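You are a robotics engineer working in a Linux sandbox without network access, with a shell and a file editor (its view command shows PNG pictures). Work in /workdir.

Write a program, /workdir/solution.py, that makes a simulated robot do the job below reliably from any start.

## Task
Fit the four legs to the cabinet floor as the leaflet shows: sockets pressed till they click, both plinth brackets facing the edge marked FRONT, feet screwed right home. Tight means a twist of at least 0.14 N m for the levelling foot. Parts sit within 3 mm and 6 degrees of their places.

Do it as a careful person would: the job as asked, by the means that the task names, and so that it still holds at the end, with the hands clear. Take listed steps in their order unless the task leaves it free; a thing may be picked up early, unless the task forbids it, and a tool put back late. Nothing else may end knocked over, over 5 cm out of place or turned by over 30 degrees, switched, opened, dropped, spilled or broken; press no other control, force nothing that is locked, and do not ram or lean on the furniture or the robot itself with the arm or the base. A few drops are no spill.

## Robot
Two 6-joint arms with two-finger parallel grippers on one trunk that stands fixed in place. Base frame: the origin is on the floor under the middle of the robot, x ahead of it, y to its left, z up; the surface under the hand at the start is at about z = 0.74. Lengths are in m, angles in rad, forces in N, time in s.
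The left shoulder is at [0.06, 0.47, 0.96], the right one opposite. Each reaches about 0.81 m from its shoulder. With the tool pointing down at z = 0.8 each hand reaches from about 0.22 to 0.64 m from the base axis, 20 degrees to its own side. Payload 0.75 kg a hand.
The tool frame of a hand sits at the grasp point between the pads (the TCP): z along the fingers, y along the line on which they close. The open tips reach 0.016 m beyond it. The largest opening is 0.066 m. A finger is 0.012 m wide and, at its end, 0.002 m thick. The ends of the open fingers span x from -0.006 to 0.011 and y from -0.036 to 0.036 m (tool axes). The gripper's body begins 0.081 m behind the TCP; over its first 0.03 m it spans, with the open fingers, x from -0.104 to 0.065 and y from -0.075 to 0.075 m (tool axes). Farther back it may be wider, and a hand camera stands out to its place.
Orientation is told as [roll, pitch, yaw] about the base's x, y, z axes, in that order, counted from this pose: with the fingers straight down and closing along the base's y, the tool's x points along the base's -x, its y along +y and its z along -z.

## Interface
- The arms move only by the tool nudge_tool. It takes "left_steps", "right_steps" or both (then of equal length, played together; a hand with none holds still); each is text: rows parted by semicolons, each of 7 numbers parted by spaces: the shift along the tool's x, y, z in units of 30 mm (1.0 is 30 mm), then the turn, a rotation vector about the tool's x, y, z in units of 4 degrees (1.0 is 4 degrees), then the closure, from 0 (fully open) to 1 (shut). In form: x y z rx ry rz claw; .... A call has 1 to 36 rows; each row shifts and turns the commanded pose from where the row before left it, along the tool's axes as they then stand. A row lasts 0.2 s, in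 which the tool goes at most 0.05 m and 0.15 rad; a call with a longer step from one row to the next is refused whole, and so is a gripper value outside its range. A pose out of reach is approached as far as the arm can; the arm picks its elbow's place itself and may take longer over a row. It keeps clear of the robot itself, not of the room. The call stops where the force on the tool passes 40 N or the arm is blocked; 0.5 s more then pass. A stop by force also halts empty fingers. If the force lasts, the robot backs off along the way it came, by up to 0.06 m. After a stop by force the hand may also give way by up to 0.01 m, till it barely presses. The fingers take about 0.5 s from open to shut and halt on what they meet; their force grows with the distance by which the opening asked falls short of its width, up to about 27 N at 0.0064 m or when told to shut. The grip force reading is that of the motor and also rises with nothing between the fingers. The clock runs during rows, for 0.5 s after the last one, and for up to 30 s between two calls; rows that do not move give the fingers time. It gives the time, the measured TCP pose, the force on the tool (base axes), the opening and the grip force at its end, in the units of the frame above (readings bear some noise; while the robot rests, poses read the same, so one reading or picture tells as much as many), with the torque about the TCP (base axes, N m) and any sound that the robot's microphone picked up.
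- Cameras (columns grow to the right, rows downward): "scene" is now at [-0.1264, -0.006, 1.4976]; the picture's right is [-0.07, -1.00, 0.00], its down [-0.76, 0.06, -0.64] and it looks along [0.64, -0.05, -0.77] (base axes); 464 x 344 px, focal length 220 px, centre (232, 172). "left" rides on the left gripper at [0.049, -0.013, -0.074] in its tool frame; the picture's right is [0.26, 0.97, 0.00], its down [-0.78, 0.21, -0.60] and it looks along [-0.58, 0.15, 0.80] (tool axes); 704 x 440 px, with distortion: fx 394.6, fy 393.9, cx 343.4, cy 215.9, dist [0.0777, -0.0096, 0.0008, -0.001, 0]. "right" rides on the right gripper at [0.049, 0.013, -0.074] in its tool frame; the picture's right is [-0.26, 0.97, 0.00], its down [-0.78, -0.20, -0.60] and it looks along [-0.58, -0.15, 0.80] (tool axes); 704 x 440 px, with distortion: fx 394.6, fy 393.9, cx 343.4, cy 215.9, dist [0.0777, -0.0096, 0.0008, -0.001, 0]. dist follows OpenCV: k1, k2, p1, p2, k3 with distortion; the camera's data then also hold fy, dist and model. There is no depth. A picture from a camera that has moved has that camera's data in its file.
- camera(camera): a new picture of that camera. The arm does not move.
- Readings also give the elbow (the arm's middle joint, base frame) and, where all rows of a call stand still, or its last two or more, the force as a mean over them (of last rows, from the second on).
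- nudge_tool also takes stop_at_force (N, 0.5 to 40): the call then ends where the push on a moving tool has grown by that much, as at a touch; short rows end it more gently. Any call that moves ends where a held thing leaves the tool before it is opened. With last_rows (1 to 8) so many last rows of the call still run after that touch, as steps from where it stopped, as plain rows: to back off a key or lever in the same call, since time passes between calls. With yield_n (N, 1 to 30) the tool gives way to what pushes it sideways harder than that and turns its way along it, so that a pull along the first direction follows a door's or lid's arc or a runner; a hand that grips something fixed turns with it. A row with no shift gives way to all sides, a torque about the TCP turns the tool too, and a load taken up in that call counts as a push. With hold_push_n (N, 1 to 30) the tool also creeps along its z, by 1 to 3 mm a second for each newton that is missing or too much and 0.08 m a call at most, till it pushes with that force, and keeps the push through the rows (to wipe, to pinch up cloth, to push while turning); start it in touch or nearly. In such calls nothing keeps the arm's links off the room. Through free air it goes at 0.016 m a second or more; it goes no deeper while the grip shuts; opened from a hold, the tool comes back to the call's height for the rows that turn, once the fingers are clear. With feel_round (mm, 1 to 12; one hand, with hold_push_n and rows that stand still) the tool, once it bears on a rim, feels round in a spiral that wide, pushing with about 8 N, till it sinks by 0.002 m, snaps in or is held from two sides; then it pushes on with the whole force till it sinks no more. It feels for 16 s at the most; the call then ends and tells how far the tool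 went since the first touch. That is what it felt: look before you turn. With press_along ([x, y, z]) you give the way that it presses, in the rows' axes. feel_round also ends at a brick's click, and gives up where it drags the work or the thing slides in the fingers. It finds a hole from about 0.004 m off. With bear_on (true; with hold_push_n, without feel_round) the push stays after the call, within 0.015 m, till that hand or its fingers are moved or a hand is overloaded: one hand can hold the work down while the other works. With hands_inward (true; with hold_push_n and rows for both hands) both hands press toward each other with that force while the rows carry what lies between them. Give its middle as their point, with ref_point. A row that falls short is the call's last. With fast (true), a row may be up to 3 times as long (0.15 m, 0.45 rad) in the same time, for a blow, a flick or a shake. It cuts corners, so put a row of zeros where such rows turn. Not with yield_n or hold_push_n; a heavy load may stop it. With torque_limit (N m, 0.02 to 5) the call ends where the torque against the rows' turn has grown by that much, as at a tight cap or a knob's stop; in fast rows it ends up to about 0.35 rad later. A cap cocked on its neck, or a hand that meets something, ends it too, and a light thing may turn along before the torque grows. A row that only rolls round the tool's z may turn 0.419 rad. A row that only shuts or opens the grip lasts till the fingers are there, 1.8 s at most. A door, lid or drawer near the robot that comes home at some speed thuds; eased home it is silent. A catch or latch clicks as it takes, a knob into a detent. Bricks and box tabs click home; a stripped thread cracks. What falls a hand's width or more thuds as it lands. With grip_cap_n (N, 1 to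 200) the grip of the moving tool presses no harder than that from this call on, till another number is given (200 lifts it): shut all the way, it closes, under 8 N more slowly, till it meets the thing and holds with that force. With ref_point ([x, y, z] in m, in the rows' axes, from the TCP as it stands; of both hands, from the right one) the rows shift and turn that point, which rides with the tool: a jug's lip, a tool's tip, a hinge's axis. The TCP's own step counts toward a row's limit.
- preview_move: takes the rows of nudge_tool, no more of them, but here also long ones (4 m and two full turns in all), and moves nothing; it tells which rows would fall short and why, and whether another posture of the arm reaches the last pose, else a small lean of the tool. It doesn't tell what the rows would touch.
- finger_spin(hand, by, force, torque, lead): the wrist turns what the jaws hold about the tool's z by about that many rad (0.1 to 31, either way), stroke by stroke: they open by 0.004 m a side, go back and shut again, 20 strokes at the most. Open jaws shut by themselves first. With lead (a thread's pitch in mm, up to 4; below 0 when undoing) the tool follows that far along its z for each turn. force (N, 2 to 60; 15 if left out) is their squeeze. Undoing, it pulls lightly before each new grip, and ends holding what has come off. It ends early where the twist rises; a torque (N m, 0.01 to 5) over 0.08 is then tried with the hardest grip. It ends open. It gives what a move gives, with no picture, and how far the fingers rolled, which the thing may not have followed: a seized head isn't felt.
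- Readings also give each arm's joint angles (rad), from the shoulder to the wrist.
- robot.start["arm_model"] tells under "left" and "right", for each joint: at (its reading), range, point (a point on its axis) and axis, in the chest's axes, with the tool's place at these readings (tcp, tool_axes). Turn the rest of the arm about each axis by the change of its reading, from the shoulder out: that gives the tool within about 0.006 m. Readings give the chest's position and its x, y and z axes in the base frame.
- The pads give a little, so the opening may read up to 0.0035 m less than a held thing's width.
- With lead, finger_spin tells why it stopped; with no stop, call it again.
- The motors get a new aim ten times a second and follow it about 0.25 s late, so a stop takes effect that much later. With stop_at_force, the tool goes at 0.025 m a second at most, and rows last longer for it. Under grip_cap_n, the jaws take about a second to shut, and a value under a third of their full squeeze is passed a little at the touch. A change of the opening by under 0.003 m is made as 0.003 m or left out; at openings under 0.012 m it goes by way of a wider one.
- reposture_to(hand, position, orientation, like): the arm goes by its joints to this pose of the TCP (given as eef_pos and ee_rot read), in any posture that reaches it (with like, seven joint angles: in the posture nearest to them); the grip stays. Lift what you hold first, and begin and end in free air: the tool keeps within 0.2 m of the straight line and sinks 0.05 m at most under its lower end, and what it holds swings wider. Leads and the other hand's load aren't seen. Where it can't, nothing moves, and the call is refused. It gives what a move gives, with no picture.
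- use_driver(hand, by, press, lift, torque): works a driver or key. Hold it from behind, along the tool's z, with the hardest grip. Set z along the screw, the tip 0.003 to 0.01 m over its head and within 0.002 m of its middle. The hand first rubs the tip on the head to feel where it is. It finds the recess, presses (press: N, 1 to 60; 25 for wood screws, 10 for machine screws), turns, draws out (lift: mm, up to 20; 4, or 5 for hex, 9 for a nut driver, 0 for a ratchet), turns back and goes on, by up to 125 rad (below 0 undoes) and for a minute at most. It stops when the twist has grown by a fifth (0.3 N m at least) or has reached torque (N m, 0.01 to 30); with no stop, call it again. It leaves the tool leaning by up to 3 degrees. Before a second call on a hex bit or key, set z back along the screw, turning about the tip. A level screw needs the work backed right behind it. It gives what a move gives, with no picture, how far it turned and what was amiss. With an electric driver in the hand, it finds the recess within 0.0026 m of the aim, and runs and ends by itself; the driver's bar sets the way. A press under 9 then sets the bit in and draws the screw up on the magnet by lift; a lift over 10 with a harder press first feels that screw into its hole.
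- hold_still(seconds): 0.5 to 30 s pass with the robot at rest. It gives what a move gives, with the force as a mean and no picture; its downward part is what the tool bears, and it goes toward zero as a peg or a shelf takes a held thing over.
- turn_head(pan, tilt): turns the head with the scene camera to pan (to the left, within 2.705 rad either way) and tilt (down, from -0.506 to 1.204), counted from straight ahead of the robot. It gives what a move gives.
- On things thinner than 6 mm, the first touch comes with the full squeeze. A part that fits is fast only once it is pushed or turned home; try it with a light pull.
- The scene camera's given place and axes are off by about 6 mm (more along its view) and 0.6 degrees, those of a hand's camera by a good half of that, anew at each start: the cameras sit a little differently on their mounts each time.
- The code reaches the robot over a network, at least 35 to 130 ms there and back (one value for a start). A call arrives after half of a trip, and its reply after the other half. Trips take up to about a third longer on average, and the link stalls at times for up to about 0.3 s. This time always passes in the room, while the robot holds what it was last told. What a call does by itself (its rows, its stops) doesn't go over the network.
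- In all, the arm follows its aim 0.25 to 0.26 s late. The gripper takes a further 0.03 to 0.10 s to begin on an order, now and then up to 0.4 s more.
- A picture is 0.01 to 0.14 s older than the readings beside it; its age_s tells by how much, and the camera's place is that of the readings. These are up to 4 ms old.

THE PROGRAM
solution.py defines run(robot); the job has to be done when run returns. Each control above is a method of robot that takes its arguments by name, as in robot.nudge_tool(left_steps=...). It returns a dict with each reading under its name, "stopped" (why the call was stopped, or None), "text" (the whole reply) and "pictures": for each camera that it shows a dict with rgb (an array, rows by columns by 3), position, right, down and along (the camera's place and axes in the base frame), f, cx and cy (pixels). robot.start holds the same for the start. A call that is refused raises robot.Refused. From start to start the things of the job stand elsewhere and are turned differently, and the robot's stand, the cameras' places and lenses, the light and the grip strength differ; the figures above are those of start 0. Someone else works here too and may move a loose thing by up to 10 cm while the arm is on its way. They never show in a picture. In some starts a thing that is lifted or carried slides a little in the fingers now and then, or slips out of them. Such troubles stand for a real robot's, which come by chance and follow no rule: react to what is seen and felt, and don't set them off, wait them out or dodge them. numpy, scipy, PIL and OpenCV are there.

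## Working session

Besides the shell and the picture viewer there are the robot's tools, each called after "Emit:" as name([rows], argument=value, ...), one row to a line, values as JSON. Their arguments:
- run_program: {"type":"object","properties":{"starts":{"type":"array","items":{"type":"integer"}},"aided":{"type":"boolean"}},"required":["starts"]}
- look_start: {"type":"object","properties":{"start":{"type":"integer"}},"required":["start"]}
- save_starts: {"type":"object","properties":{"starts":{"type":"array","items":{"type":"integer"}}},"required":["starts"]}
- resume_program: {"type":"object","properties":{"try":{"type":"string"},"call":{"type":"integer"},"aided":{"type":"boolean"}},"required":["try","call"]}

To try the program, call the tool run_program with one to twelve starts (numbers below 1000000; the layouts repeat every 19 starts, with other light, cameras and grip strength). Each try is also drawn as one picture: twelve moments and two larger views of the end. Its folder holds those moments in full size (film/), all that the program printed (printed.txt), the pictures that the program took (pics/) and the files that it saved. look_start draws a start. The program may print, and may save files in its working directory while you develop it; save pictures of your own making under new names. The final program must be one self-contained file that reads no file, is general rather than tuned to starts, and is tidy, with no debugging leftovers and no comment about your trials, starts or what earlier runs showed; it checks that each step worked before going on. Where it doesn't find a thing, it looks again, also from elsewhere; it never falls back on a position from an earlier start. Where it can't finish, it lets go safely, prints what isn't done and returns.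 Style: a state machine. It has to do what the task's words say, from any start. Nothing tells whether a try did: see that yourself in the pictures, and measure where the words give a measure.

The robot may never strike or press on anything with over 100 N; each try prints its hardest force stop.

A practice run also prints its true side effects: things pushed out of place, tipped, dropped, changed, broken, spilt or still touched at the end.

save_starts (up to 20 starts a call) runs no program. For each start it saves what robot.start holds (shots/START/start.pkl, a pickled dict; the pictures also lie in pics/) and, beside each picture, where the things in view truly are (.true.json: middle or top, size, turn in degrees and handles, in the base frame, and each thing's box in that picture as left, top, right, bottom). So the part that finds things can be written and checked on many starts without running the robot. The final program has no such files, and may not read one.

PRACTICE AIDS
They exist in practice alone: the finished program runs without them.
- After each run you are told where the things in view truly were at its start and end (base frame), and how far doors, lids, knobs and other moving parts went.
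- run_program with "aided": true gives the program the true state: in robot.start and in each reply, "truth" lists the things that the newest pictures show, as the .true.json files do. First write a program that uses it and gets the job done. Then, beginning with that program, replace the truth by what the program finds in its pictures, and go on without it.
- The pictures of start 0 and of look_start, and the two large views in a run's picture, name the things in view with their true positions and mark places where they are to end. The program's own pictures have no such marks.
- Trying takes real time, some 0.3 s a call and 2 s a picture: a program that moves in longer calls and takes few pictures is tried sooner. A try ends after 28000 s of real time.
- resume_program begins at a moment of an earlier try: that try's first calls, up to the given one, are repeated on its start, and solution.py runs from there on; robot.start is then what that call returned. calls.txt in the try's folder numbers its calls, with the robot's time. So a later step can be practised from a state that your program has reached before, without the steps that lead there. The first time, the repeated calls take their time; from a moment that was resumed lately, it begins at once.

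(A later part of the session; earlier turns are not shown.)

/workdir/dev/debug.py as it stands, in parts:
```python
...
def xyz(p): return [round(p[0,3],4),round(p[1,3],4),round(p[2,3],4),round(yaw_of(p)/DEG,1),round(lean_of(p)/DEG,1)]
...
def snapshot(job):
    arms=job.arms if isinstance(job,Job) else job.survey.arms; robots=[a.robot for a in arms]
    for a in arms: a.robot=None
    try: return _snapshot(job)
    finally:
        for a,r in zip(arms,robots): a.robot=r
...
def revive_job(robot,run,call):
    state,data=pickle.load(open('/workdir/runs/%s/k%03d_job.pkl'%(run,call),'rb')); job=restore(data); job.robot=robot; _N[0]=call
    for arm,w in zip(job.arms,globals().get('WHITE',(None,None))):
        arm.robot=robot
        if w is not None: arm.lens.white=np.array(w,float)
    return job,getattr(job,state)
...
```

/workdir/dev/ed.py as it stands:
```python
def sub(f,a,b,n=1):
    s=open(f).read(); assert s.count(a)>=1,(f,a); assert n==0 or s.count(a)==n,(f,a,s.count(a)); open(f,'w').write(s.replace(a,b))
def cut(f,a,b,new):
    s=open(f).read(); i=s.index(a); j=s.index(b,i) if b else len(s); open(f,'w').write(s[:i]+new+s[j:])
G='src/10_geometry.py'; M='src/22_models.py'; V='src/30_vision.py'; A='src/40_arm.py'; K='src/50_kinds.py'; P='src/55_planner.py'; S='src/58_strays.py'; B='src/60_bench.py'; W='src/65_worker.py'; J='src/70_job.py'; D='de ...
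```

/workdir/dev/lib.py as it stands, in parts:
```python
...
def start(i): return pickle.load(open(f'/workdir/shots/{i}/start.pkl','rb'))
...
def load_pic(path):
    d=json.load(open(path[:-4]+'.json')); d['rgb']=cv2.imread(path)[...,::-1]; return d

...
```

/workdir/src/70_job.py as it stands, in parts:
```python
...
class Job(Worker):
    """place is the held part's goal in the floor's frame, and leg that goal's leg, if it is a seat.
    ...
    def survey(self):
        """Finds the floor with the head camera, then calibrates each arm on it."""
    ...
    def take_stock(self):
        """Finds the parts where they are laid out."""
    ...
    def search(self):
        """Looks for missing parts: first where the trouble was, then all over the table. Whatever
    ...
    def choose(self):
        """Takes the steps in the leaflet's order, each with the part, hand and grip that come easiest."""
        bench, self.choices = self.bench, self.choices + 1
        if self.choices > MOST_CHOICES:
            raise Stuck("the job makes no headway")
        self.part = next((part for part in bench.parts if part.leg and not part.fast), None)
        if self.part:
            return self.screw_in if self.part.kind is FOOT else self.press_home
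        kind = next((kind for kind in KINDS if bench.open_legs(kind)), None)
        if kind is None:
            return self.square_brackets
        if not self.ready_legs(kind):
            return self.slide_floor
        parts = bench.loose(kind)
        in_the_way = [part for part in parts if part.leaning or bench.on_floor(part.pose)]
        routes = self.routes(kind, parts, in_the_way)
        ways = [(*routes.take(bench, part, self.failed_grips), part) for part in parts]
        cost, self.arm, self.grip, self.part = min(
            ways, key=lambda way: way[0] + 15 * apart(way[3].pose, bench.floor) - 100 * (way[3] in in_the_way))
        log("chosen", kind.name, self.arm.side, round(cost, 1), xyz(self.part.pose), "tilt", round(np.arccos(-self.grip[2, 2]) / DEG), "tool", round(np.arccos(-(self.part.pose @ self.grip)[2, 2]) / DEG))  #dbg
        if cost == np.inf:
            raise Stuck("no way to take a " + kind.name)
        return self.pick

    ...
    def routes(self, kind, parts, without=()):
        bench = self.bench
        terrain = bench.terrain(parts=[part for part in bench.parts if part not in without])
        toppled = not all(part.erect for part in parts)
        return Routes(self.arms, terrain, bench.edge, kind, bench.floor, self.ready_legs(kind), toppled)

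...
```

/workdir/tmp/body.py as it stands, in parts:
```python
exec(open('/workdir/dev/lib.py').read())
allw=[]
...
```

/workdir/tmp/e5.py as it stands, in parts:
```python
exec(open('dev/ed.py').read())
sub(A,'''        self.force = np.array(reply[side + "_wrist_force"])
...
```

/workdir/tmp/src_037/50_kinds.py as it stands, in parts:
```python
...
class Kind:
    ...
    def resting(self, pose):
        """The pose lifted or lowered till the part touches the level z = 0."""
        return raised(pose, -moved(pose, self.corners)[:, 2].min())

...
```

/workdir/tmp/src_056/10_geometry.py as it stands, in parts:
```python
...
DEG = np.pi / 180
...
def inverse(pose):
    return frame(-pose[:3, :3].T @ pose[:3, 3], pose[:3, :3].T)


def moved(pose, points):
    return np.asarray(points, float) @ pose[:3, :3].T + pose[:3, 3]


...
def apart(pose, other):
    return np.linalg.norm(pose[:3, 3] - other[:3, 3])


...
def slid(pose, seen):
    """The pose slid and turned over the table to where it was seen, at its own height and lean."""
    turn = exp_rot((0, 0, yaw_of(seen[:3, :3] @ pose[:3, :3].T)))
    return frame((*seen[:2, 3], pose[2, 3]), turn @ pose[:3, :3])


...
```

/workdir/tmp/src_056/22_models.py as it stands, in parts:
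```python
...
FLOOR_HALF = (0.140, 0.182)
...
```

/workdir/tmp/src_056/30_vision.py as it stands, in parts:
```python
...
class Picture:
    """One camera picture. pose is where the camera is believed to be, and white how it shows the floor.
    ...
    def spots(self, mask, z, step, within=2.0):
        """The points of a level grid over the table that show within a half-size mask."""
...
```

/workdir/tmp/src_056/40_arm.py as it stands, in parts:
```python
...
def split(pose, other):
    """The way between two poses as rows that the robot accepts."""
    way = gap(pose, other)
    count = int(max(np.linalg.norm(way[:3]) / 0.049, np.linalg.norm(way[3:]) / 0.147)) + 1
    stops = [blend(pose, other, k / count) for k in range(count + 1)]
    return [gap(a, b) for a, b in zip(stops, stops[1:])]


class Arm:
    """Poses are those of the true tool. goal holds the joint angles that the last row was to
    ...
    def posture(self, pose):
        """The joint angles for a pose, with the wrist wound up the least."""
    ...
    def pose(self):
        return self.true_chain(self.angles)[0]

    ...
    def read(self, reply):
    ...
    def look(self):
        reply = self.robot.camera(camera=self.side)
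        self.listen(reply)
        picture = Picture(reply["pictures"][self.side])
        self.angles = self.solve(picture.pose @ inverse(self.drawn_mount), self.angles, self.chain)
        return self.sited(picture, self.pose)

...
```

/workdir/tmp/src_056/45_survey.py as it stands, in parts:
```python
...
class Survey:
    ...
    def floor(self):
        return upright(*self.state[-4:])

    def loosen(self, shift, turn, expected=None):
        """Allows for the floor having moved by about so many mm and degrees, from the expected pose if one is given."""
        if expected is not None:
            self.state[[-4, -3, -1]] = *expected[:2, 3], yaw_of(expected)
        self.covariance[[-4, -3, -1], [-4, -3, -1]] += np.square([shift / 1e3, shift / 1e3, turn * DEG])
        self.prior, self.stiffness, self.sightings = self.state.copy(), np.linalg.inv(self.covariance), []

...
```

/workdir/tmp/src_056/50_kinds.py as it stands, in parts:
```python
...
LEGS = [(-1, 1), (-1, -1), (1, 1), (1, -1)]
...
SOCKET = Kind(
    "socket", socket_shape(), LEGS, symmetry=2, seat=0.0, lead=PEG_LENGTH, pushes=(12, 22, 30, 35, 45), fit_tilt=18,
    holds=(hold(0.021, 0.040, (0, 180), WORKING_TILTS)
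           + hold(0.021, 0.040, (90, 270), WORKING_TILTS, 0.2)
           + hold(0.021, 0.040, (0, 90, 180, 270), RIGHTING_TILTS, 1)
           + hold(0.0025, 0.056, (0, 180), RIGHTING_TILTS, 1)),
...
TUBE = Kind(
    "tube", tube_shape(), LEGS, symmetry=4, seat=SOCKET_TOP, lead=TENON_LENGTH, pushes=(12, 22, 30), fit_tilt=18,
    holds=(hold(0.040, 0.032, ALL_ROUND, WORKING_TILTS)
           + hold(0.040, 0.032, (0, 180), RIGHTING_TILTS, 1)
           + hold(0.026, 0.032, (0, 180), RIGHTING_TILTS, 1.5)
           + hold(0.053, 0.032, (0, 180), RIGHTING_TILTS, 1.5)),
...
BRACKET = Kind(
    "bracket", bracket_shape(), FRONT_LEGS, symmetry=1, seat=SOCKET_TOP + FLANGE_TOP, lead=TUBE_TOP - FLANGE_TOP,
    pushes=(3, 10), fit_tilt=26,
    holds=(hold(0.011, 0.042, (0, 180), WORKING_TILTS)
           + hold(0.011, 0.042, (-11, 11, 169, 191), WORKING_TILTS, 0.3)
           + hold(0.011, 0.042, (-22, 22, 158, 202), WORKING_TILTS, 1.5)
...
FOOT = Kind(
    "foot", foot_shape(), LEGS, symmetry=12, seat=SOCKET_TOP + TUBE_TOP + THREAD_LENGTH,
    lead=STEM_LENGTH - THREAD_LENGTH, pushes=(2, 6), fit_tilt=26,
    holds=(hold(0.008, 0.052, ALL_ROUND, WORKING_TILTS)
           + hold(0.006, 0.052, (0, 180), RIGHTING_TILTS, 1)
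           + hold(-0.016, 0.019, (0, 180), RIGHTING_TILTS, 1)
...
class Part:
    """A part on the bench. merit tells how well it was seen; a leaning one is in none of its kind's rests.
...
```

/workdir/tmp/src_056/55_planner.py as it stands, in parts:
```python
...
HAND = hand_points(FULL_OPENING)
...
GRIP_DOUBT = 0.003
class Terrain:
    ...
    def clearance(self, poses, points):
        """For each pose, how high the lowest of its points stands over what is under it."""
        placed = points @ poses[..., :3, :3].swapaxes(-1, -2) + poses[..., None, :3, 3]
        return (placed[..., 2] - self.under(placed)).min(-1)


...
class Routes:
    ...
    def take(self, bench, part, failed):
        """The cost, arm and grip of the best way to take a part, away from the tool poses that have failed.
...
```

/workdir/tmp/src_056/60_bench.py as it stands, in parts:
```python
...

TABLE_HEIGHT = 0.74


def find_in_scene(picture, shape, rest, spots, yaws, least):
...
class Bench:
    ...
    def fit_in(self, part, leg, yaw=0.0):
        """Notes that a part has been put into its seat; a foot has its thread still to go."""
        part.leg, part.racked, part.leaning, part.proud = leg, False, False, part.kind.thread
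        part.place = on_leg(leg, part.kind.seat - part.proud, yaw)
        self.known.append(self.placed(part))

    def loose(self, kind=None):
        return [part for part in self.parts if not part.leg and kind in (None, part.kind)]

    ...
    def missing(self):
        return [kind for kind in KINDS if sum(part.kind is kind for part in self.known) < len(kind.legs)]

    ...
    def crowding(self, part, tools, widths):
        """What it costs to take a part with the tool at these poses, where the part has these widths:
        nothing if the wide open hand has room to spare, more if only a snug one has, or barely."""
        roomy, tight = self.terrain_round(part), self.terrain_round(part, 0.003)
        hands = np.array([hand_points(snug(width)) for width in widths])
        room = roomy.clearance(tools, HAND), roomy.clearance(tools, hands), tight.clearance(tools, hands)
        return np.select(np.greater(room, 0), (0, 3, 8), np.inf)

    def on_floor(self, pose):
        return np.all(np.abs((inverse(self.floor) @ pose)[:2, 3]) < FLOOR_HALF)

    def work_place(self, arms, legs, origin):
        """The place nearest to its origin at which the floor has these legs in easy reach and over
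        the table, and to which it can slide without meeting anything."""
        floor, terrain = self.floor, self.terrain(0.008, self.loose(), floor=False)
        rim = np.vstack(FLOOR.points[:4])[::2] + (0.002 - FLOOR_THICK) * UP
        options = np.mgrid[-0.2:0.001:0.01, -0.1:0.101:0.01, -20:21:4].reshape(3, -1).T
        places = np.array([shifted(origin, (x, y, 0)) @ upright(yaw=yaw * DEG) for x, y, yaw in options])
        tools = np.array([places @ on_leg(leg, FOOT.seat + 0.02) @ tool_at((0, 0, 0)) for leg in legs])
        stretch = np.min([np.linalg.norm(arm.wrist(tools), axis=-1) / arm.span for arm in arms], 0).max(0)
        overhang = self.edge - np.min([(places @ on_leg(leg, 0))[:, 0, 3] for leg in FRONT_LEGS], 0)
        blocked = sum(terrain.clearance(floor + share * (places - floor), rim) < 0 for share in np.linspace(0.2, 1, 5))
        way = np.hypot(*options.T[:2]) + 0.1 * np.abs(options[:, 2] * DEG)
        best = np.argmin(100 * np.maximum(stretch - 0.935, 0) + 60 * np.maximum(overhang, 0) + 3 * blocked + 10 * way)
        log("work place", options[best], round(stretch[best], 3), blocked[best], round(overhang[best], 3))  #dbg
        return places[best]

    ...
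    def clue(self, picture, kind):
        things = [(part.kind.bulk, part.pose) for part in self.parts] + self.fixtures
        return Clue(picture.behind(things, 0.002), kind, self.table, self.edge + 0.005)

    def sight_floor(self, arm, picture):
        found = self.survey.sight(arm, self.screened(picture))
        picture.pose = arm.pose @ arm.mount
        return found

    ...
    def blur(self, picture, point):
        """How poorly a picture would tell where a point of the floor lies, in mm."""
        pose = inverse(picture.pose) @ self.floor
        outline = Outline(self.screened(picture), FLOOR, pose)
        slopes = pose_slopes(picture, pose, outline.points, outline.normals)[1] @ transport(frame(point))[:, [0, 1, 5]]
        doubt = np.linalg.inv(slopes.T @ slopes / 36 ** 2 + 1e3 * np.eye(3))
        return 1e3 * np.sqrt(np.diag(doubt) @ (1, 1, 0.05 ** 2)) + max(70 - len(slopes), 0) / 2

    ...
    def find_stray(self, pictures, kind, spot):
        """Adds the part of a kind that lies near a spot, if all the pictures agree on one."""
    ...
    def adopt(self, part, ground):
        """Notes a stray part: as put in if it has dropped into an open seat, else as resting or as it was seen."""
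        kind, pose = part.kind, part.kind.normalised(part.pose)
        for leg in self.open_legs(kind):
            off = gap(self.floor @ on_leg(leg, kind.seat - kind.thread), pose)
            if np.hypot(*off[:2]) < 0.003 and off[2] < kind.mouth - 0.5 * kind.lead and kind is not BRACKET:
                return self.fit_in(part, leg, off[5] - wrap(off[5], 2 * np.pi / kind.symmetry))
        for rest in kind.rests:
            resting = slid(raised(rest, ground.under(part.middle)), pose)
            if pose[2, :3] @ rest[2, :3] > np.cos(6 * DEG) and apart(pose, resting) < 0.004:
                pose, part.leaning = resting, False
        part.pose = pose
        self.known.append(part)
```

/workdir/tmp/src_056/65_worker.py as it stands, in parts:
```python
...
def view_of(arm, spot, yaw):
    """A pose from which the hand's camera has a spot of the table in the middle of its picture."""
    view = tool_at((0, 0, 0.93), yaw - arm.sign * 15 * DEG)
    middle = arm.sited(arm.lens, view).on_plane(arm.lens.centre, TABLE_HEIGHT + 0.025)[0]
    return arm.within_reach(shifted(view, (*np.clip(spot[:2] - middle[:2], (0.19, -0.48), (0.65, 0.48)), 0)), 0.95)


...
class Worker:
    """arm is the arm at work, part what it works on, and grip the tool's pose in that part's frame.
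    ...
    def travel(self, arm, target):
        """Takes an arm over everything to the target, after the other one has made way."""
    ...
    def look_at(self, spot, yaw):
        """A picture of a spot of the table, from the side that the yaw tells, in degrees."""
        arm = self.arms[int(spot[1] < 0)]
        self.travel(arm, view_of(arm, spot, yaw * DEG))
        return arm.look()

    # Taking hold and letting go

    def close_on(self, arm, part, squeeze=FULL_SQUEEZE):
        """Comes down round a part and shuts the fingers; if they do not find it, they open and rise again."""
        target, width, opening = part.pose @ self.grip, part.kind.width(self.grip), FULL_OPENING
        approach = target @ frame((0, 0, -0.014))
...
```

```bash
cd /workdir && cat > dev/replay.py <<'EOF'
exec(open('/workdir/dev/lib.py').read())
log=lambda *a: print(*a) if VERB[0] else None
VERB=[False]
class Rec:
    Refused=RuntimeError
    def __init__(s,run,st):
        s.start=start(st); s.files=[f for f in sorted(glob.glob('/workdir/runs/%s/pics/*.png'%run)) if not os.path.basename(f).startswith('000_')]; s.arms=[]
    def camera(s,camera):
        f=s.files.pop(0); assert camera in f,(camera,f); d=load_pic(f); s.last=os.path.basename(f)
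        for a in s.arms:
            if a.side==camera: a.angles=a.posture(Picture(d).pose@inverse(a.drawn_mount))
        return dict(text='',pictures={camera:d})
def replay(run,st,upto):
    """A job, calibrated on the recorded pictures before the one numbered upto."""
    rob=Rec(run,st); job=Job(rob); rob.arms=job.arms
    move=Arm.move; Arm.move=lambda *a,**k: True; travel=Worker.travel; Worker.travel=lambda *a: None
    job.survey(); job.take_stock()
    Arm.move=move; Worker.travel=travel
    b=job.bench
    while rob.files and int(os.path.basename(rob.files[0])[:3])<upto:
        arm=job.arms['right' in rob.files[0]]; p=arm.look(); b.survey.loosen(2,0.6); ok=b.sight_floor(arm,p)
        log(rob.last,ok,xyz(b.floor))
    return job,rob
EOF
cat > tmp/a.py <<'EOF'
exec(open('/workdir/dev/replay.py').read())
job,rob=replay('056_start145',145,473); b=job.bench; print(xyz(b.floor),b.edge)
b.known=[p for p in b.known if p.kind is FOOT]
for k in (SOCKET,TUBE,BRACKET):
    for leg in k.legs:
        if k is BRACKET and leg==(-1,1): continue
        p=Part(k,np.eye(4)); b.fit_in(p,leg); p.fast=True
job.drawn=True
pickle.dump(('choose',snapshot(job)),open('/workdir/runs/056_start145/k423_job.pkl','wb'))
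arm=job.arms[0]; pics=[arm.look() for _ in range(4)]
VERB[0]=True
for spot in b.clue(pics[0],BRACKET).spots():
    print('spot',spot)
    if spot[1]>-0.05:
        b.find_stray(pics[1:],BRACKET,spot)
for p in b.loose(BRACKET): print(xyz(p.pose),p.leaning,p.merit)
job.robot=None
print(job.choose())
EOF
time python3 tmp/a.py
```

```text
[np.float64(0.4124), np.float64(-0.0312), np.float64(0.7583), np.float64(3.8), np.float64(0.0)] 0.24200000000000005
spot [ 0.3595 -0.      0.7653]
stray bracket 1.22 [0.93 0.91 0.89] 0.63 [np.float64(0.3853), np.float64(0.0016), np.float64(0.754), np.float64(4.7), np.float64(0.9)]
stray bracket 1.22 [0.93 0.91 0.89] 0.63 [np.float64(0.3853), np.float64(0.0016), np.float64(0.7541), np.float64(4.7), np.float64(1.0)]
stray bracket 1.22 [0.93 0.91 0.89] 0.63 [np.float64(0.3853), np.float64(0.0016), np.float64(0.754), np.float64(4.7), np.float64(1.0)]
[np.float64(0.3853), np.float64(0.0016), np.float64(0.754), np.float64(4.7), np.float64(0.9)] True 1.2240650245870839
chosen bracket left inf [np.float64(0.3853), np.float64(0.0016), np.float64(0.754), np.float64(4.7), np.float64(0.9)] tilt 0 tool 1Traceback (most recent call last):
  File "/workdir/tmp/a.py", line 18, in <module>
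    print(job.choose())
          ~~~~~~~~~~^^
  File "/workdir/src/70_job.py", line 127, in choose
    raise Stuck("no way to take a " + kind.name)
Stuck: no way to take a bracket

real	0m22.880s
user	0m23.152s
sys	0m0.799s
```

```bash
cd /workdir && ls runs/056_start138/pics | grep png | tr '\n' ' ' | cut -c300-1100; python3 - <<'EOF'
import cv2,glob,numpy as np,os
fs=[f for f in sorted(glob.glob('/workdir/runs/056_start138/pics/*.png')) if 120<int(os.path.basename(f)[:3])<225]
fs=fs[:16]
ims=[]
for f in fs:
    im=cv2.resize(cv2.imread(f)[::-1,::-1],(352,220)).copy(); cv2.putText(im,f.split('/')[-1],(4,16),0,0.5,(0,255,255),1); ims.append(im)
cv2.imwrite('/workdir/tmp/m.png',np.vstack([np.hstack(ims[i:i+4]) for i in (0,4,8,12)]))
EOF
```

```text
1_right.png 053_right.png 056_right.png 058_right.png 061_right.png 063_right.png 066_right.png 068_right.png 072_left.png 075_left.png 077_left.png 080_left.png 082_right.png 085_right.png 089_left.png 096_left.png 099_left.png 117_left.png 120_left.png 126_left.png 131_left.png 133_left.png 136_left.png 138_left.png 141_left.png 148_left.png 151_left.png 162_right.png 168_right.png 171_right.png 189_right.png 193_left.png 201_right.png 216_left.png 219_left.png 221_left.png 223_left.png 225_left.png 227_left.png 230_left.png 232_left.png 234_left.png 236_left.png 239_right.png 243_left.png 245_left.png 248_right.png 252_left.png 254_left.png 256_left.png 259_right.png 261_right.png 265_left.png 268_right.png 271_left.png 273_left.png 275_left.png 279_right.png 281_right.png 284_left.png 2
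```

View /workdir/tmp/m.png

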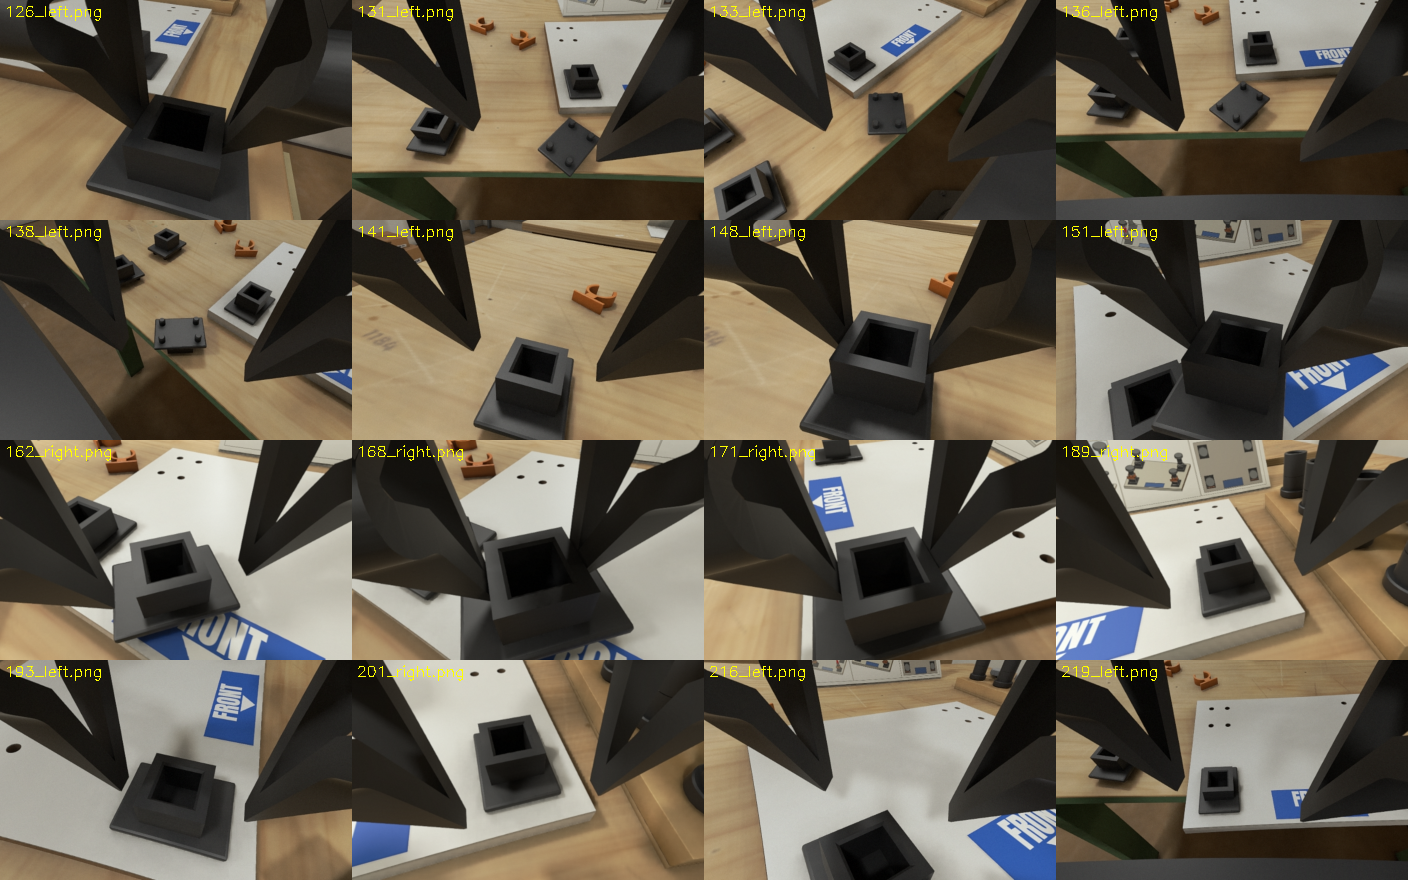

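```bash
cd /workdir && cat > tmp/a.py <<'EOF'
exec(open('/workdir/dev/replay.py').read())
rob=Rec('056_start138',138); job=Job(rob); rob.arms=job.arms
Arm.move=lambda *a,**k: True; Worker.travel=lambda *a: None
job.survey(); job.take_stock(); b=job.bench
print([ (k.name) for k in b.missing()], rob.files[0])
job.search()
while int(os.path.basename(rob.files[0])[:3])<131:
    arm=job.arms['right' in rob.files[0]]; p=arm.look(); b.survey.loosen(2,0.6); ok=b.sight_floor(arm,p)
for p in b.loose(SOCKET): print(xyz(p.pose))
s=sorted(b.loose(SOCKET),key=lambda p:p.pose[1,3])
for p in s[:2]: b.known.remove(p)
p=Part(SOCKET,np.eye(4)); b.fit_in(p,(-1,1)); p.fast=True
pickle.dump(('recover',snapshot(job)),open('/workdir/runs/056_start138/k115_job.pkl','wb'))
arm=job.arms[0]; pics=[arm.look() for _ in range(4)]
VERB[0]=True
for spot in b.clue(pics[0],SOCKET).spots():
    print('spot',spot)
    if b.missing(): b.find_stray(pics[1:],SOCKET,spot)
for p in b.loose(): print(p.kind.name,xyz(p.pose),p.leaning,p.merit)
print('floor',xyz(b.floor),b.edge)
parts=b.loose(SOCKET); r=job.routes(SOCKET,parts,[])
for p in parts: c=r.take(b,p,[]); print(xyz(p.pose),c[0],c[1].side)
pickle.dump(snapshot(job),open('/workdir/tmp/j138.pkl','wb'))
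print(xyz(b.work_place(job.arms,LEGS,job.origin)))
EOF
time python3 tmp/a.py 2>&1 | sed 's/np.float64//g'
```

```text
['socket', 'tube'] /workdir/runs/056_start138/pics/056_right.png
[(0.36), (0.1974), (0.7522), (3.8), (0.0)]
[(0.4842), (0.3328), (0.7522), (5.1), (0.0)]
[(0.5224), (0.2116), (0.7522), (0.8), (0.0)]
[(0.3487), (0.3204), (0.7522), (170.6), (0.0)]
spot [0.3214 0.1242 0.766 ]
stray socket 1.27 [0.93 0.82 0.94] 0.76 [(0.3206), (0.1266), (0.7682), (14.6), (178.9)]
stray socket 0.84 [0.25 0.59 0.45] 0.82 [(0.3033), (0.1254), (0.7645), (141.5), (56.2)]
stray socket 0.78 [0.57 0.44 0.34] 0.65 [(0.3171), (0.1226), (0.7621), (-42.2), (5.3)]
bracket [(0.6744), (0.2968), (0.7412), (-29.0), (0.0)] False 0.6926297023902092
bracket [(0.6183), (0.2086), (0.7412), (41.6), (0.0)] False 0.7943587477421299
socket [(0.4842), (0.3328), (0.7522), (5.1), (0.0)] False 0.9264440372227086
foot [(0.5471), (-0.3963), (0.7752), (-2.2), (0.0)] False 0.8590893299580835
foot [(0.6221), (-0.3996), (0.7752), (-2.2), (0.0)] False 0.8854119369941855
foot [(0.3972), (-0.392), (0.7752), (-2.2), (0.0)] False 0.8336287111070382
foot [(0.4713), (-0.395), (0.7752), (-2.2), (0.0)] False 0.8781792918909728
tube [(0.478), (-0.312), (0.7712), (-2.2), (0.0)] False 0.8258407783918063
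tube [(0.6261), (-0.3181), (0.7712), (-2.2), (0.0)] False 0.7365080433144957
tube [(0.552), (-0.3144), (0.7712), (-2.2), (0.0)] False 0.8075474617027258
socket [(0.3487), (0.3204), (0.7522), (170.6), (0.0)] False 0.7802870512160893
tube [(0.4037), (-0.3081), (0.7712), (-2.2), (0.0)] False 0.855749787361576
socket [(0.3206), (0.1266), (0.771), (0.0), (180.0)] False 1.272760154745277
floor [(0.544), (-0.0426), (0.759), (3.2), (0.0)] 0.2940000000000001
[(0.4842), (0.3328), (0.7522), (5.1), (0.0)] 8.497896700004382 left
[(0.3487), (0.3204), (0.7522), (170.6), (0.0)] 8.894815512338889 left
[(0.3206), (0.1266), (0.771), (0.0), (180.0)] 31.053257753869534 left
work place [-0.17  0.07  0.  ] 0.927 3 0.012
[(0.3742), (0.027), (0.7592), (3.2), (0.0)]
real	0m38.824s
user	0m44.529s
sys	0m1.466s
```

```bash
cd /workdir && grep -n "work place" src/60_bench.py; for d in runs/042_start* runs/055_start*; do echo "$d $(grep -h 'work place' $d/log.txt | tr '\n' '|')"; done; cat tmp/chaos.py
```

```text
135:        log("work place", options[best], round(stretch[best], 3), blocked[best], round(overhang[best], 3))  #dbg
runs/042_start100 work place [-0.14  0.02  0.  ] 0.929 0 -0.015|work place [0. 0. 0.] 0.926 0 -0.155|
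runs/042_start101 work place [-0.16  0.02  4.  ] 0.941 0 0.003|work place [-0.01  0.01  0.  ] 0.926 0 -0.138|
runs/042_start102 work place [-0.12  0.01  8.  ] 0.935 0 0.012|work place [0. 0. 0.] 0.898 0 -0.093|
runs/042_start103 work place [-0.08  0.02  0.  ] 0.935 0 -0.018|work place [0. 0. 0.] 0.897 0 -0.098|
runs/042_start104 work place [-0.16  0.    0.  ] 0.94 0 0.013|work place [0. 0. 0.] 0.935 0 -0.147|
runs/042_start105 work place [-0.14  0.02 -8.  ] 0.939 0 0.008|work place [0. 0. 0.] 0.915 0 -0.115|
runs/042_start106 work place [-0.14  0.01  8.  ] 0.939 0 0.016|work place [0. 0. 0.] 0.92 0 -0.106|
runs/042_start107 work place [-0.01  0.    4.  ] 0.932 0 -0.059|work place [0. 0. 0.] 0.778 0 -0.078|
runs/042_start108 work place [-0.11  0.01 -4.  ] 0.934 0 0.02|work place [0. 0. 0.] 0.865 0 -0.081|
runs/042_start109 work place [-0.13  0.    0.  ] 0.937 0 0.026|work place [0. 0. 0.] 0.889 0 -0.104|
runs/042_start110 work place [-0.11  0.04  0.  ] 0.935 0 0.009|work place [0. 0. 0.] 0.892 0 -0.101|
runs/042_start111 work place [ -0.15   0.   -12.  ] 0.936 0 0.017|work place [0. 0. 0.] 0.929 0 -0.107|
runs/055_start124 work place [-0.14  0.02 -8.  ] 0.938 0 0.011|work place [0. 0. 0.] 0.915 0 -0.111|
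runs/055_start125 work place [-0.14  0.01  8.  ] 0.937 0 0.023|work place [0. 0. 0.] 0.919 0 -0.1|
runs/055_start126 work place [-0.01  0.    4.  ] 0.931 0 -0.064|work place [0. 0. 0.] 0.777 0 -0.083|
runs/055_start127 work place [-0.11  0.   -4.  ] 0.934 0 0.018|work place [0. 0. 0.] 0.864 0 -0.083|
runs/055_start128 work place [-0.13  0.    0.  ] 0.938 0 0.02|work place [0. 0. 0.] 0.888 0 -0.11|
runs/055_start129 work place [-0.11  0.03  0.  ] 0.934 0 0.016|work place [0. 0. 0.] 0.891 0 -0.094|
runs/055_start130 work place [ -0.15   0.   -12.  ] 0.936 0 0.012|work place [0. 0. 0.] 0.927 0 -0.112|
runs/055_start131 work place [-0.14  0.04  0.  ] 0.932 0 0.023|work place [0. 0. 0.] 0.932 0 -0.117|
runs/055_start132 work place [-0.14  0.   12.  ] 0.93 0 0.015|work place [0. 0. 0.] 0.917 0 -0.103|
runs/055_start133 work place [-0.09  0.05  0.  ] 0.935 0 -0.019|work place [0. 0. 0.] 0.907 0 -0.109|
runs/055_start134 work place [-0.13  0.01  8.  ] 0.941 0 0.01|work place [0. 0. 0.] 0.91 0 -0.102|
runs/055_start135 work place [-0.15  0.01  4.  ] 0.939 0 0.024|work place [0. 0. 0.] 0.935 0 -0.124|
# practice only: lets parts fall on the way, to exercise the recovery
def install_drops(seed, plan, tilt=0.0, rows=(5, 10)):
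    rnd = np.random.default_rng(seed); count = {}
    def hook(job, arm, path):
        name = job.part.kind.name
        if len(path) < 4: return path
        count[name] = count.get(name, 0) + 1
        if (name, count[name]) not in plan: return path
        arm.anchor()
        pose, out, poses = arm.true_chain(arm.goal)[0], [], []
        stop = int(rnd.integers(*rows))
        for target in path:
            way = gap(pose, target)
            n = int(max(np.linalg.norm(way[:3]) / 0.04, np.linalg.norm(way[3:]) / 0.13)) + 1
            poses += [blend(pose, target, (k + 1) / n) for k in range(n)]
            pose = target
        stop = min(stop, len(poses))
        while stop > 2 and poses[stop - 1][0, 3] < job.bench.edge + 0.05: stop -= 1
        if tilt:
            a = rnd.uniform(0, 2 * np.pi); p = poses[stop - 1]
            arm.follow(*poses[:stop])
            arm.follow(frame(p[:3, 3] + 0.012 * UP, exp_rot(tilt * DEG * np.array([np.cos(a), np.sin(a), 0])) @ p[:3, :3]))
            arm.claw = 0.0; arm.send([STILL] * 3)
        else:
            out = [r for p in poses[:stop] for r in arm.rows_to(p)]
            text = arm.steps(out)[arm.side + "_steps"].split("; ")
            text = text[:-2] + [t.rsplit(" ", 1)[0] + " 0.0" for t in text[-2:]]
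            arm.read(arm.robot.nudge_tool(**{arm.side + "_steps": "; ".join(text)}))
        log("CHAOS dropped", name, stop, xyz(arm.pose))
        arm.claw = 1.0; arm.send([STILL] * 2)
        job.check_hold()
        return path
    _CHAOS[0] = hook

def run(robot):
    robot = Tap(robot)
    seed = int(abs(robot.start["left_eef_pos"][0] * 1e4 + robot.start["right_eef_pos"][1] * 1e7))
    r = np.random.default_rng(seed)
    plan = {("socket", int(r.integers(1, 4))), ("socket", int(r.integers(5, 8))), ("tube", int(r.integers(1, 4))), ("tube", int(r.integers(5, 8))),
            ("bracket", int(r.integers(1, 4))), ("foot", int(r.integers(1, 4))), ("foot", int(r.integers(5, 8)))}
    log("plan", sorted(plan))
    install_drops(seed, plan)
    Job(robot).run()
```

```bash
cd /workdir && python3 - <<'EOF'
exec(open('dev/ed.py').read())
sub(B,'''            if pose[2, :3] @ rest[2, :3] > np.cos(6 * DEG) and apart(pose, resting) < 0.004:''','''            if pose[2, :3] @ rest[2, :3] > np.cos(6 * DEG) and -0.009 < pose[2, 3] - resting[2, 3] < 0.004:''')
sub(B,'''        nothing if the wide open hand has room to spare, more if only a snug one has, or barely."""''','''        nothing if the wide open hand has room to spare, more if only a snug one has, barely or perhaps."""''')
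sub(B,'''        room = roomy.clearance(tools, HAND), roomy.clearance(tools, hands), tight.clearance(tools, hands)
        return np.select(np.greater(room, 0), (0, 3, 8), np.inf)
''','''        least = tight.clearance(tools, hands)
        room = roomy.clearance(tools, HAND), roomy.clearance(tools, hands), least, least + GRIP_DOUBT
        return np.select(np.greater(room, 0), (0, 3, 8, 30), np.inf)
''')
sub(B,'''    def work_place(self''','''    def in_the_way(self, part):
        """Whether a loose part lies askew, or on the floor, or in the lane along which that is slid."""
        return part.leaning or (not part.racked and abs(moved(inverse(self.floor), part.middle)[1]) < FLOOR_LANE)

    def work_place(self''')
sub(B,'TABLE_HEIGHT = 0.74\n','TABLE_HEIGHT = 0.74\nFLOOR_LANE = FLOOR_HALF[1] + 0.055\n')
sub(B,'''        best = np.argmin(100 * np.maximum(stretch - 0.935, 0) + 60 * np.maximum(overhang, 0) + 3 * blocked + 10 * way)
''','''        best = np.argmin(100 * np.maximum(stretch - 0.935, 0) + 60 * np.maximum(overhang, 0) + 30 * blocked + 10 * way)
''')
sub(J,'[part for part in parts if part.leaning or bench.on_floor(part.pose)]','list(filter(bench.in_the_way, parts))')
sub(W,'''        """A picture of a spot of the table, from the side that the yaw tells, in degrees."""
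        arm = self.arms[int(spot[1] < 0)]
        self.travel(arm, view_of(arm, spot, yaw * DEG))
        return arm.look()
''','''        """A picture of a spot of the table, from the side that the yaw tells, in degrees.
        Where it shows the floor well, that puts the camera's place right."""
        arm, bench = self.arms[int(spot[1] < 0)], self.bench
        self.travel(arm, view_of(arm, spot, yaw * DEG))
        picture = arm.look()
        if bench.blur(picture, bench.floor[:3, 3]) < 10:
            bench.survey.loosen(2, 0.6)
            bench.sight_floor(arm, picture)
        return picture
''')
EOF
cat > tmp/a.py <<'EOF'
exec(open('/workdir/dev/replay.py').read())
rob=Rec('056_start145',145); rob.files=rob.files[-4:]
job,_=revive_job(rob,'056_start145',423); rob.arms=job.arms; b=job.bench
Worker.travel=lambda *a: None
VERB[0]=True
pics=[job.look_at(np.array([0.37,0.01]),0) for _ in range(4)]
print([b.blur(p,b.floor[:3,3]) for p in pics],xyz(b.floor))
for spot in b.clue(pics[0],BRACKET).spots():
    print('spot',spot)
    if spot[1]>-0.05:
        b.find_stray(pics[1:],BRACKET,spot)
for p in b.loose(BRACKET): print(xyz(p.pose),p.leaning,p.merit)
print(job.choose())
EOF
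time python3 tmp/a.py 2>&1 | sed 's/np.float64//g'
```

```text
sight left 0.99 229 [-1.0, 1.8, -0.3, 0.1, 0.0, 0.2]
sight left 0.99 246 [-0.0, 0.0, -0.2, 0.1, -0.0, 0.0]
[(9.575495196305859), (8.602812812016992), (11.937014368386054), (11.952007385031711)] [(0.4112), (-0.0322), (0.7584), (4.0), (0.0)]
spot [ 0.3595 -0.0001  0.7654]
stray bracket 1.22 [0.93 0.91 0.89] 0.63 [(0.3853), (0.0015), (0.7542), (4.7), (0.9)]
stray bracket 1.22 [0.93 0.91 0.89] 0.63 [(0.3853), (0.0015), (0.7542), (4.7), (0.9)]
stray bracket 1.22 [0.93 0.91 0.89] 0.63 [(0.3853), (0.0015), (0.7542), (4.7), (1.0)]
[(0.3853), (0.0015), (0.7584), (4.7), (0.0)] False 1.2218663881355796
chosen bracket left 1.6 [(0.3853), (0.0015), (0.7584), (4.7), (0.0)] tilt 0 tool 0
<bound method Job.pick of <__main__.Job object at 0x7f2da07d41a0>>
real	0m10.061s
user	0m11.192s
sys	0m0.542s
```

```bash
cd /workdir && cat dev/strays.py; grep -n "def find_stray" -A20 src/60_bench.py; grep -l CHAOS runs/*/log.txt | tr '\n' ' '; ls runs/041_start5 | sed 's/[0-9]//g' | sort | uniq -c; df -h /workdir | tail -1
```

```text
"""strays.py run : what the stray searches found, against the truth"""
import sys,glob,re,numpy as np
for d in sorted(glob.glob('/workdir/runs/%03d_start*'%int(sys.argv[1]))):
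    if len(sys.argv)>2 and not d.endswith('start'+sys.argv[2]): continue
    print('--',d[-8:]); n=0; L=[l.rstrip().replace('np.float64','').replace('(','').replace(')','') for l in open(d+'/log.txt')]; k=0
    for i,l in enumerate(L):
        if l.startswith('#'): n=int(l.split()[0][1:]); k=0
        if l.startswith('stray'):
            k+=1
            if k==1:
                tr=next((x for x in L[i:] if x.startswith('truth')),'truth []'); p=np.array(eval(l[l.rindex('['):]))
                v=[x for x in eval(tr[6:]) if not isinstance(x,str)]; v=np.array(v).reshape(-1,5)
                t=v[np.linalg.norm(v[:,:3]-p[:3],axis=1).argmin()].tolist() if len(v) else None
                print(n,l[6:].replace(', ',' '),'| next',L[i+1].split()[2] if L[i+1].startswith('stray') else '','| true',t)
        elif re.match('SETBACK|CHAOS',l) and 'slipped' not in l or l.startswith('chosen') and float(l.split()[3])>12: print('  ',n,l[:110].replace(', ',' '))
244:    def find_stray(self, pictures, kind, spot):
245-        """Adds the part of a kind that lies near a spot, if all the pictures agree on one."""
246-        keep("stray", ([(plain(p), p.screens[0][1], p.white) for p in pictures], kind.name, spot, snapshot(self)))  #dbg
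247-        clues, ground, finds = [self.clue(picture, kind) for picture in pictures], self.terrain(0, []), []
248-        for pose in likeliest_poses(clues, spot, ground):
249-            part, matches = Part(kind, pose, leaning=True), []
250-            for picture in pictures * 2:
251-                fit, part.pose = self.examine(picture, part, spread(2, 2, 4, 4), 100)
252-                matches.append(fit.match * min(fit.support / 60, 1))
253-            filling = np.mean([clue.at(moved(part.pose, kind.edges[0])) for clue in clues])
254-            part.merit = np.mean(matches[-len(pictures):]) + 0.5 * filling
255-            finds.append(part)
256-            part.note = (np.round(matches[-len(pictures):], 2), round(filling, 2), xyz(part.pose))  #dbg
257-        for part in sorted(finds, key=lambda part: -part.merit)[:3]: log("stray", kind.name, round(part.merit, 2), *part.__dict__.pop("note"))  #dbg
258-        part = max(finds, key=lambda part: part.merit)
259-        for picture in pictures: shot(picture, "stray", [(kind.shape, inverse(picture.pose) @ part.pose)])  #dbg
260-        if part.merit > 0.75:
261-            self.adopt(part, ground)
262-        return part  #dbg
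263-
264-    def adopt(self, part, ground):
runs/039_start39/log.txt runs/039_start40/log.txt runs/039_start41/log.txt runs/039_start42/log.txt runs/040_start39/log.txt runs/040_start40/log.txt runs/040_start41/log.txt runs/040_start43/log.txt runs/041_start14/log.txt runs/041_start39/log.txt runs/041_start41/log.txt runs/041_start43/log.txt runs/041_start5/log.txt runs/041_start8/log.txt       1 calls.txt
      1 film
      1 film.png
     51 k_job.pkl
     14 k_stock.pkl
     13 k_stray.pkl
      1 log.txt
      1 pics
      1 printed.txt
      1 raw.pkl
      1 solution.py
      5 v_bracket.jpg
     55 v_floor.jpg
     13 v_foot.jpg
     63 v_held.jpg
     19 v_side.jpg
      8 v_socket.jpg
     14 v_stock.jpg
     39 v_stray.jpg
      4 v_tenon.jpg
     16 v_tube.jpg
/dev/vda        252G  9.0G   73G  12% /
```

```bash
cd /workdir && for d in runs/04[01]_start*; do echo "$d: $(grep -c CHAOS $d/log.txt) drops; $(grep -v Setback $d/printed.txt | cut -c1-90 | tr '\n' ' ')"; done; ls runs/0{39,40,41,42,44,55}_start*/k*_stray.pkl | wc -l; nproc
```

```text
runs/040_start39: 4 drops; Stopping: no way to take a tube Not done: tube of the front left leg, tube of the back left leg, bracket of the front left 
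runs/040_start40: 5 drops; Stopping: not found: bracket Not done: bracket of the front left leg, bracket of the front right leg, foot of the front 
runs/040_start41: 7 drops; Stopping: no way to take a foot Not done: foot of the front left leg 
runs/040_start43: 4 drops; Stopping: no way to take a tube Not done: tube of the front left leg, tube of the back left leg, bracket of the front left 
runs/041_start14: 4 drops; Stopping: no way to take a tube Not done: tube of the front left leg, tube of the back left leg, bracket of the front left 
runs/041_start39: 4 drops; Stopping: no way to take a tube Not done: tube of the back left leg, bracket of the front left leg, bracket of the front r 
runs/041_start41: 3 drops; Stopping: not found: tube Not done: tube of the front left leg, tube of the front right leg, tube of the back left l 
runs/041_start43: 7 drops; All four legs are fitted. 
runs/041_start5: 7 drops; All four legs are fitted. 
runs/041_start8: 1 drops; Stopping: not found: socket Not done: socket of the front right leg, socket of the back left leg, socket of the back r 
95
2ls: cannot access 'runs/039_start*/k*_stray.pkl': No such file or directory
```

```bash
cd /workdir && for d in $(grep -l "slipped out" runs/0[345]*/log.txt | xargs grep -L CHAOS); do grep -B12 "SETBACK.*slipped out" $d | sed 's/np.float64//g' | awk -v d=$d '/^#.*nudge/{a=b;b=$0} /== STATE/{if($3!="recover")s=$3" "$4" "$5} /slipped/{print d,s; print "   ",substr(a,1,150); print "   ",substr(b,1,260)}'; done | cut -c1-250 | head -60
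```

```text
runs/033_start0/log.txt carry socket left
    #140 t=207.9/236/13 nudge_ left_steps=2 [0.3921, 0.344, 0.7931] [0.0, -0.2, -2.3] 0.0389 
    #141 t=209.7/238/14 nudge_ left_steps=13 [0.398, 0.291, 0.8085] [-2.8, 1.4, 0.4] 0.0 stopped in row 4 (left hand): the held thing left the tool; the commanded pose is now the measured one
runs/034_start12/log.txt carry tube left
    #381 t=585.3/658/38 nudge_ left_steps=3 [0.3084, -0.0034, 0.8377] [0.4, 0.1, -1.8] 0.031 
    #383 t=588.0/662/38 nudge_ left_steps=11 [0.3588, 0.0426, 0.8789] [1.8, -1.6, -0.1] 0.0 stopped in row 5 (left hand): the held thing left the tool; the commanded pose is now the measured one
runs/037_start29/log.txt carry socket right
    #190 t=292.6/334/20 nudge_ right_steps=2 [0.3193, 0.0186, 0.8094] [1.0, 2.1, -2.0] 0.039 
    #192 t=295.0/337/20 nudge_ right_steps=21 [0.3323, 0.0098, 0.8381] [1.0, 0.4, -1.2] 0.0 stopped in row 4 (right hand): the held thing left the tool; the commanded pose is now the measured one
runs/037_start29/log.txt carry tube left
    #354 t=543.3/589/33 nudge_ left_steps=2 [0.3252, 0.0435, 0.8372] [-0.1, 0.5, -1.9] 0.03 
    #356 t=546.8/595/34 nudge_ left_steps=11 [0.45, 0.1614, 0.8786] [0.7, 1.0, 0.1] 0.0 stopped in row 8 (left hand): the held thing left the tool; the commanded pose is now the measured one
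runs/037_start29/log.txt carry tube left
    #535 t=860.2/1023/52 nudge_ left_steps=3 [0.3246, 0.0378, 0.8362] [0.6, 1.6, -1.7] 0.0303 
    #537 t=863.2/1028/53 nudge_ left_steps=11 [0.3879, 0.0934, 0.8788] [-1.5, 1.2, -0.4] 0.0 heard: thud, thud stopped in row 5 (left hand): the held thing left the tool; the commanded pose is now the measured one
runs/037_start36/log.txt carry foot left
    #729 t=1218.3/1496/51 nudge_ left_steps=3 [0.3591, 0.0046, 0.8077] [0.1, 0.7, -1.5] 0.0501 
    #731 t=1221.2/1504/52 nudge_ left_steps=12 [0.3722, 0.0172, 0.8907] [1.4, -1.3, 0.1] 0.0 stopped in row 4 (left hand): the held thing left the tool; the commanded pose is now the measured one
runs/042_start107/log.txt carry bracket left
    #425 t=677.5/1011/45 nudge_ left_steps=2 [0.3844, 0.0018, 0.786] [1.5, -1.0, -1.9] 0.0395 
    #427 t=681.1/1016/46 nudge_ left_steps=21 [0.3711, 0.0258, 0.8871] [2.3, -3.1, 0.6] 0.0 stopped in row 9 (left hand): the held thing left the tool; the commanded pose is now the measured one
runs/042_start111/log.txt carry socket right
    #97 t=148.2/208/15 nudge_ right_steps=3 [0.4628, 0.0035, 0.806] [0.1, 1.0, -2.3] 0.0389 
    #99 t=151.7/214/15 nudge_ right_steps=13 [0.4665, -0.1066, 0.8251] [-0.8, -0.4, 0.7] 0.0 stopped in row 10 (right hand): the held thing left the tool; the commanded pose is now the measured one
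runs/044_start113/log.txt carry bracket right
    #433 t=699.3/878/44 nudge_ right_steps=3 [0.4575, -0.0408, 0.7921] [3.3, 3.0, -1.7] 0.0412 
    #435 t=701.8/883/45 nudge_ right_steps=18 [0.4551, -0.0438, 0.8736] [-0.1, -0.2, -2.2] 0.0 stopped in row 5 (right hand): the held thing left the tool; the commanded pose is now the measured one
runs/044_start113/log.txt carry bracket right
    #475 t=777.6/983/56 nudge_ right_steps=2 grip_cap_n=200 [0.4759, -0.4176, 0.7913] [-2.1, 0.0, 1.4] 0.0516 
    #476 t=779.0/985/56 nudge_ right_steps=5 [0.476, -0.4182, 0.832] [-1.1, 0.9, -3.1] 0.0 stopped in row 5 (right hand): the held thing left the tool; the commanded pose is now the measured one
runs/044_start113/log.txt carry bracket right
    #494 t=819.3/1028/65 nudge_ right_steps=2 grip_cap_n=200 [0.4866, -0.4267, 0.7991] [-2.9, 1.0, 0.6] 0.0512 
    #495 t=820.3/1029/65 nudge_ right_steps=2 [0.4878, -0.4275, 0.8116] [2.1, -0.6, -1.4] 0.0412 
runs/055_start130/log.txt carry socket left
    #150 t=240.8/275/21 nudge_ left_steps=3 [0.4419, 0.3796, 0.7926] [-0.9, -0.1, -2.6] 0.039 
    #152 t=245.0/279/21 nudge_ left_steps=22 [0.4339, 0.2238, 0.8136] [0.1, 0.9, 0.1] 0.0 stopped in row 12 (left hand): the held thing left the tool; the commanded pose is now the measured one
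runs/055_start130/log.txt carry tube left
    #363 t=579.0/644/45 nudge_ left_steps=3 [0.4229, 0.026, 0.8378] [0.1, 0.8, -1.7] 0.0299 
    #365 t=582.1/650/46 nudge_ left_steps=16 [0.4257, 0.0295, 0.8809] [2.8, -1.8, 0.9] 0.0 stopped in row 4 (left hand): the held thing left the tool; the commanded pose is now the measured one
runs/055_start134/log.txt carry socket left
    #147 t=234.4/269/16 nudge_ left_steps=2 [0.4072, 0.379, 0.7939] [0.4, -0.9, -1.1] 0.0388 
    #149 t=237.6/273/17 nudge_ left_steps=21 [0.4422, 0.2608, 0.8127] [-1.2, 1.1, 1.4] 0.0 stopped in row 10 (left hand): the held thing left the tool; the commanded pose is now the measured one
runs/055_start134/log.txt carry tube left
    #366 t=591.9/663/40 nudge_ left_steps=3 [0.4311, 0.0472, 0.8365] [2.1, -0.8, -2.1] 0.0308 
    #368 t=595.2/669/41 nudge_ left_steps=14 [0.4392, 0.0676, 0.878] [-0.4, -0.2, -0.3] 0.0 stopped in row 5 (left hand): the held thing left the tool; the commanded pose is now the measured one
runs/055_start135/log.txt carry socket left
    #143 t=223.2/252/14 nudge_ left_steps=2 [0.4476, 0.3963, 0.7934] [-0.2, -0.1, -3.0] 0.039 
    #145 t=226.8/257/15 nudge_ left_steps=23 [0.4361, 0.2363, 0.8175] [-1.5, 1.8, 0.3] 0.0 stopped in row 12 (left hand): the held thing left the tool; the commanded pose is now the measured one
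```

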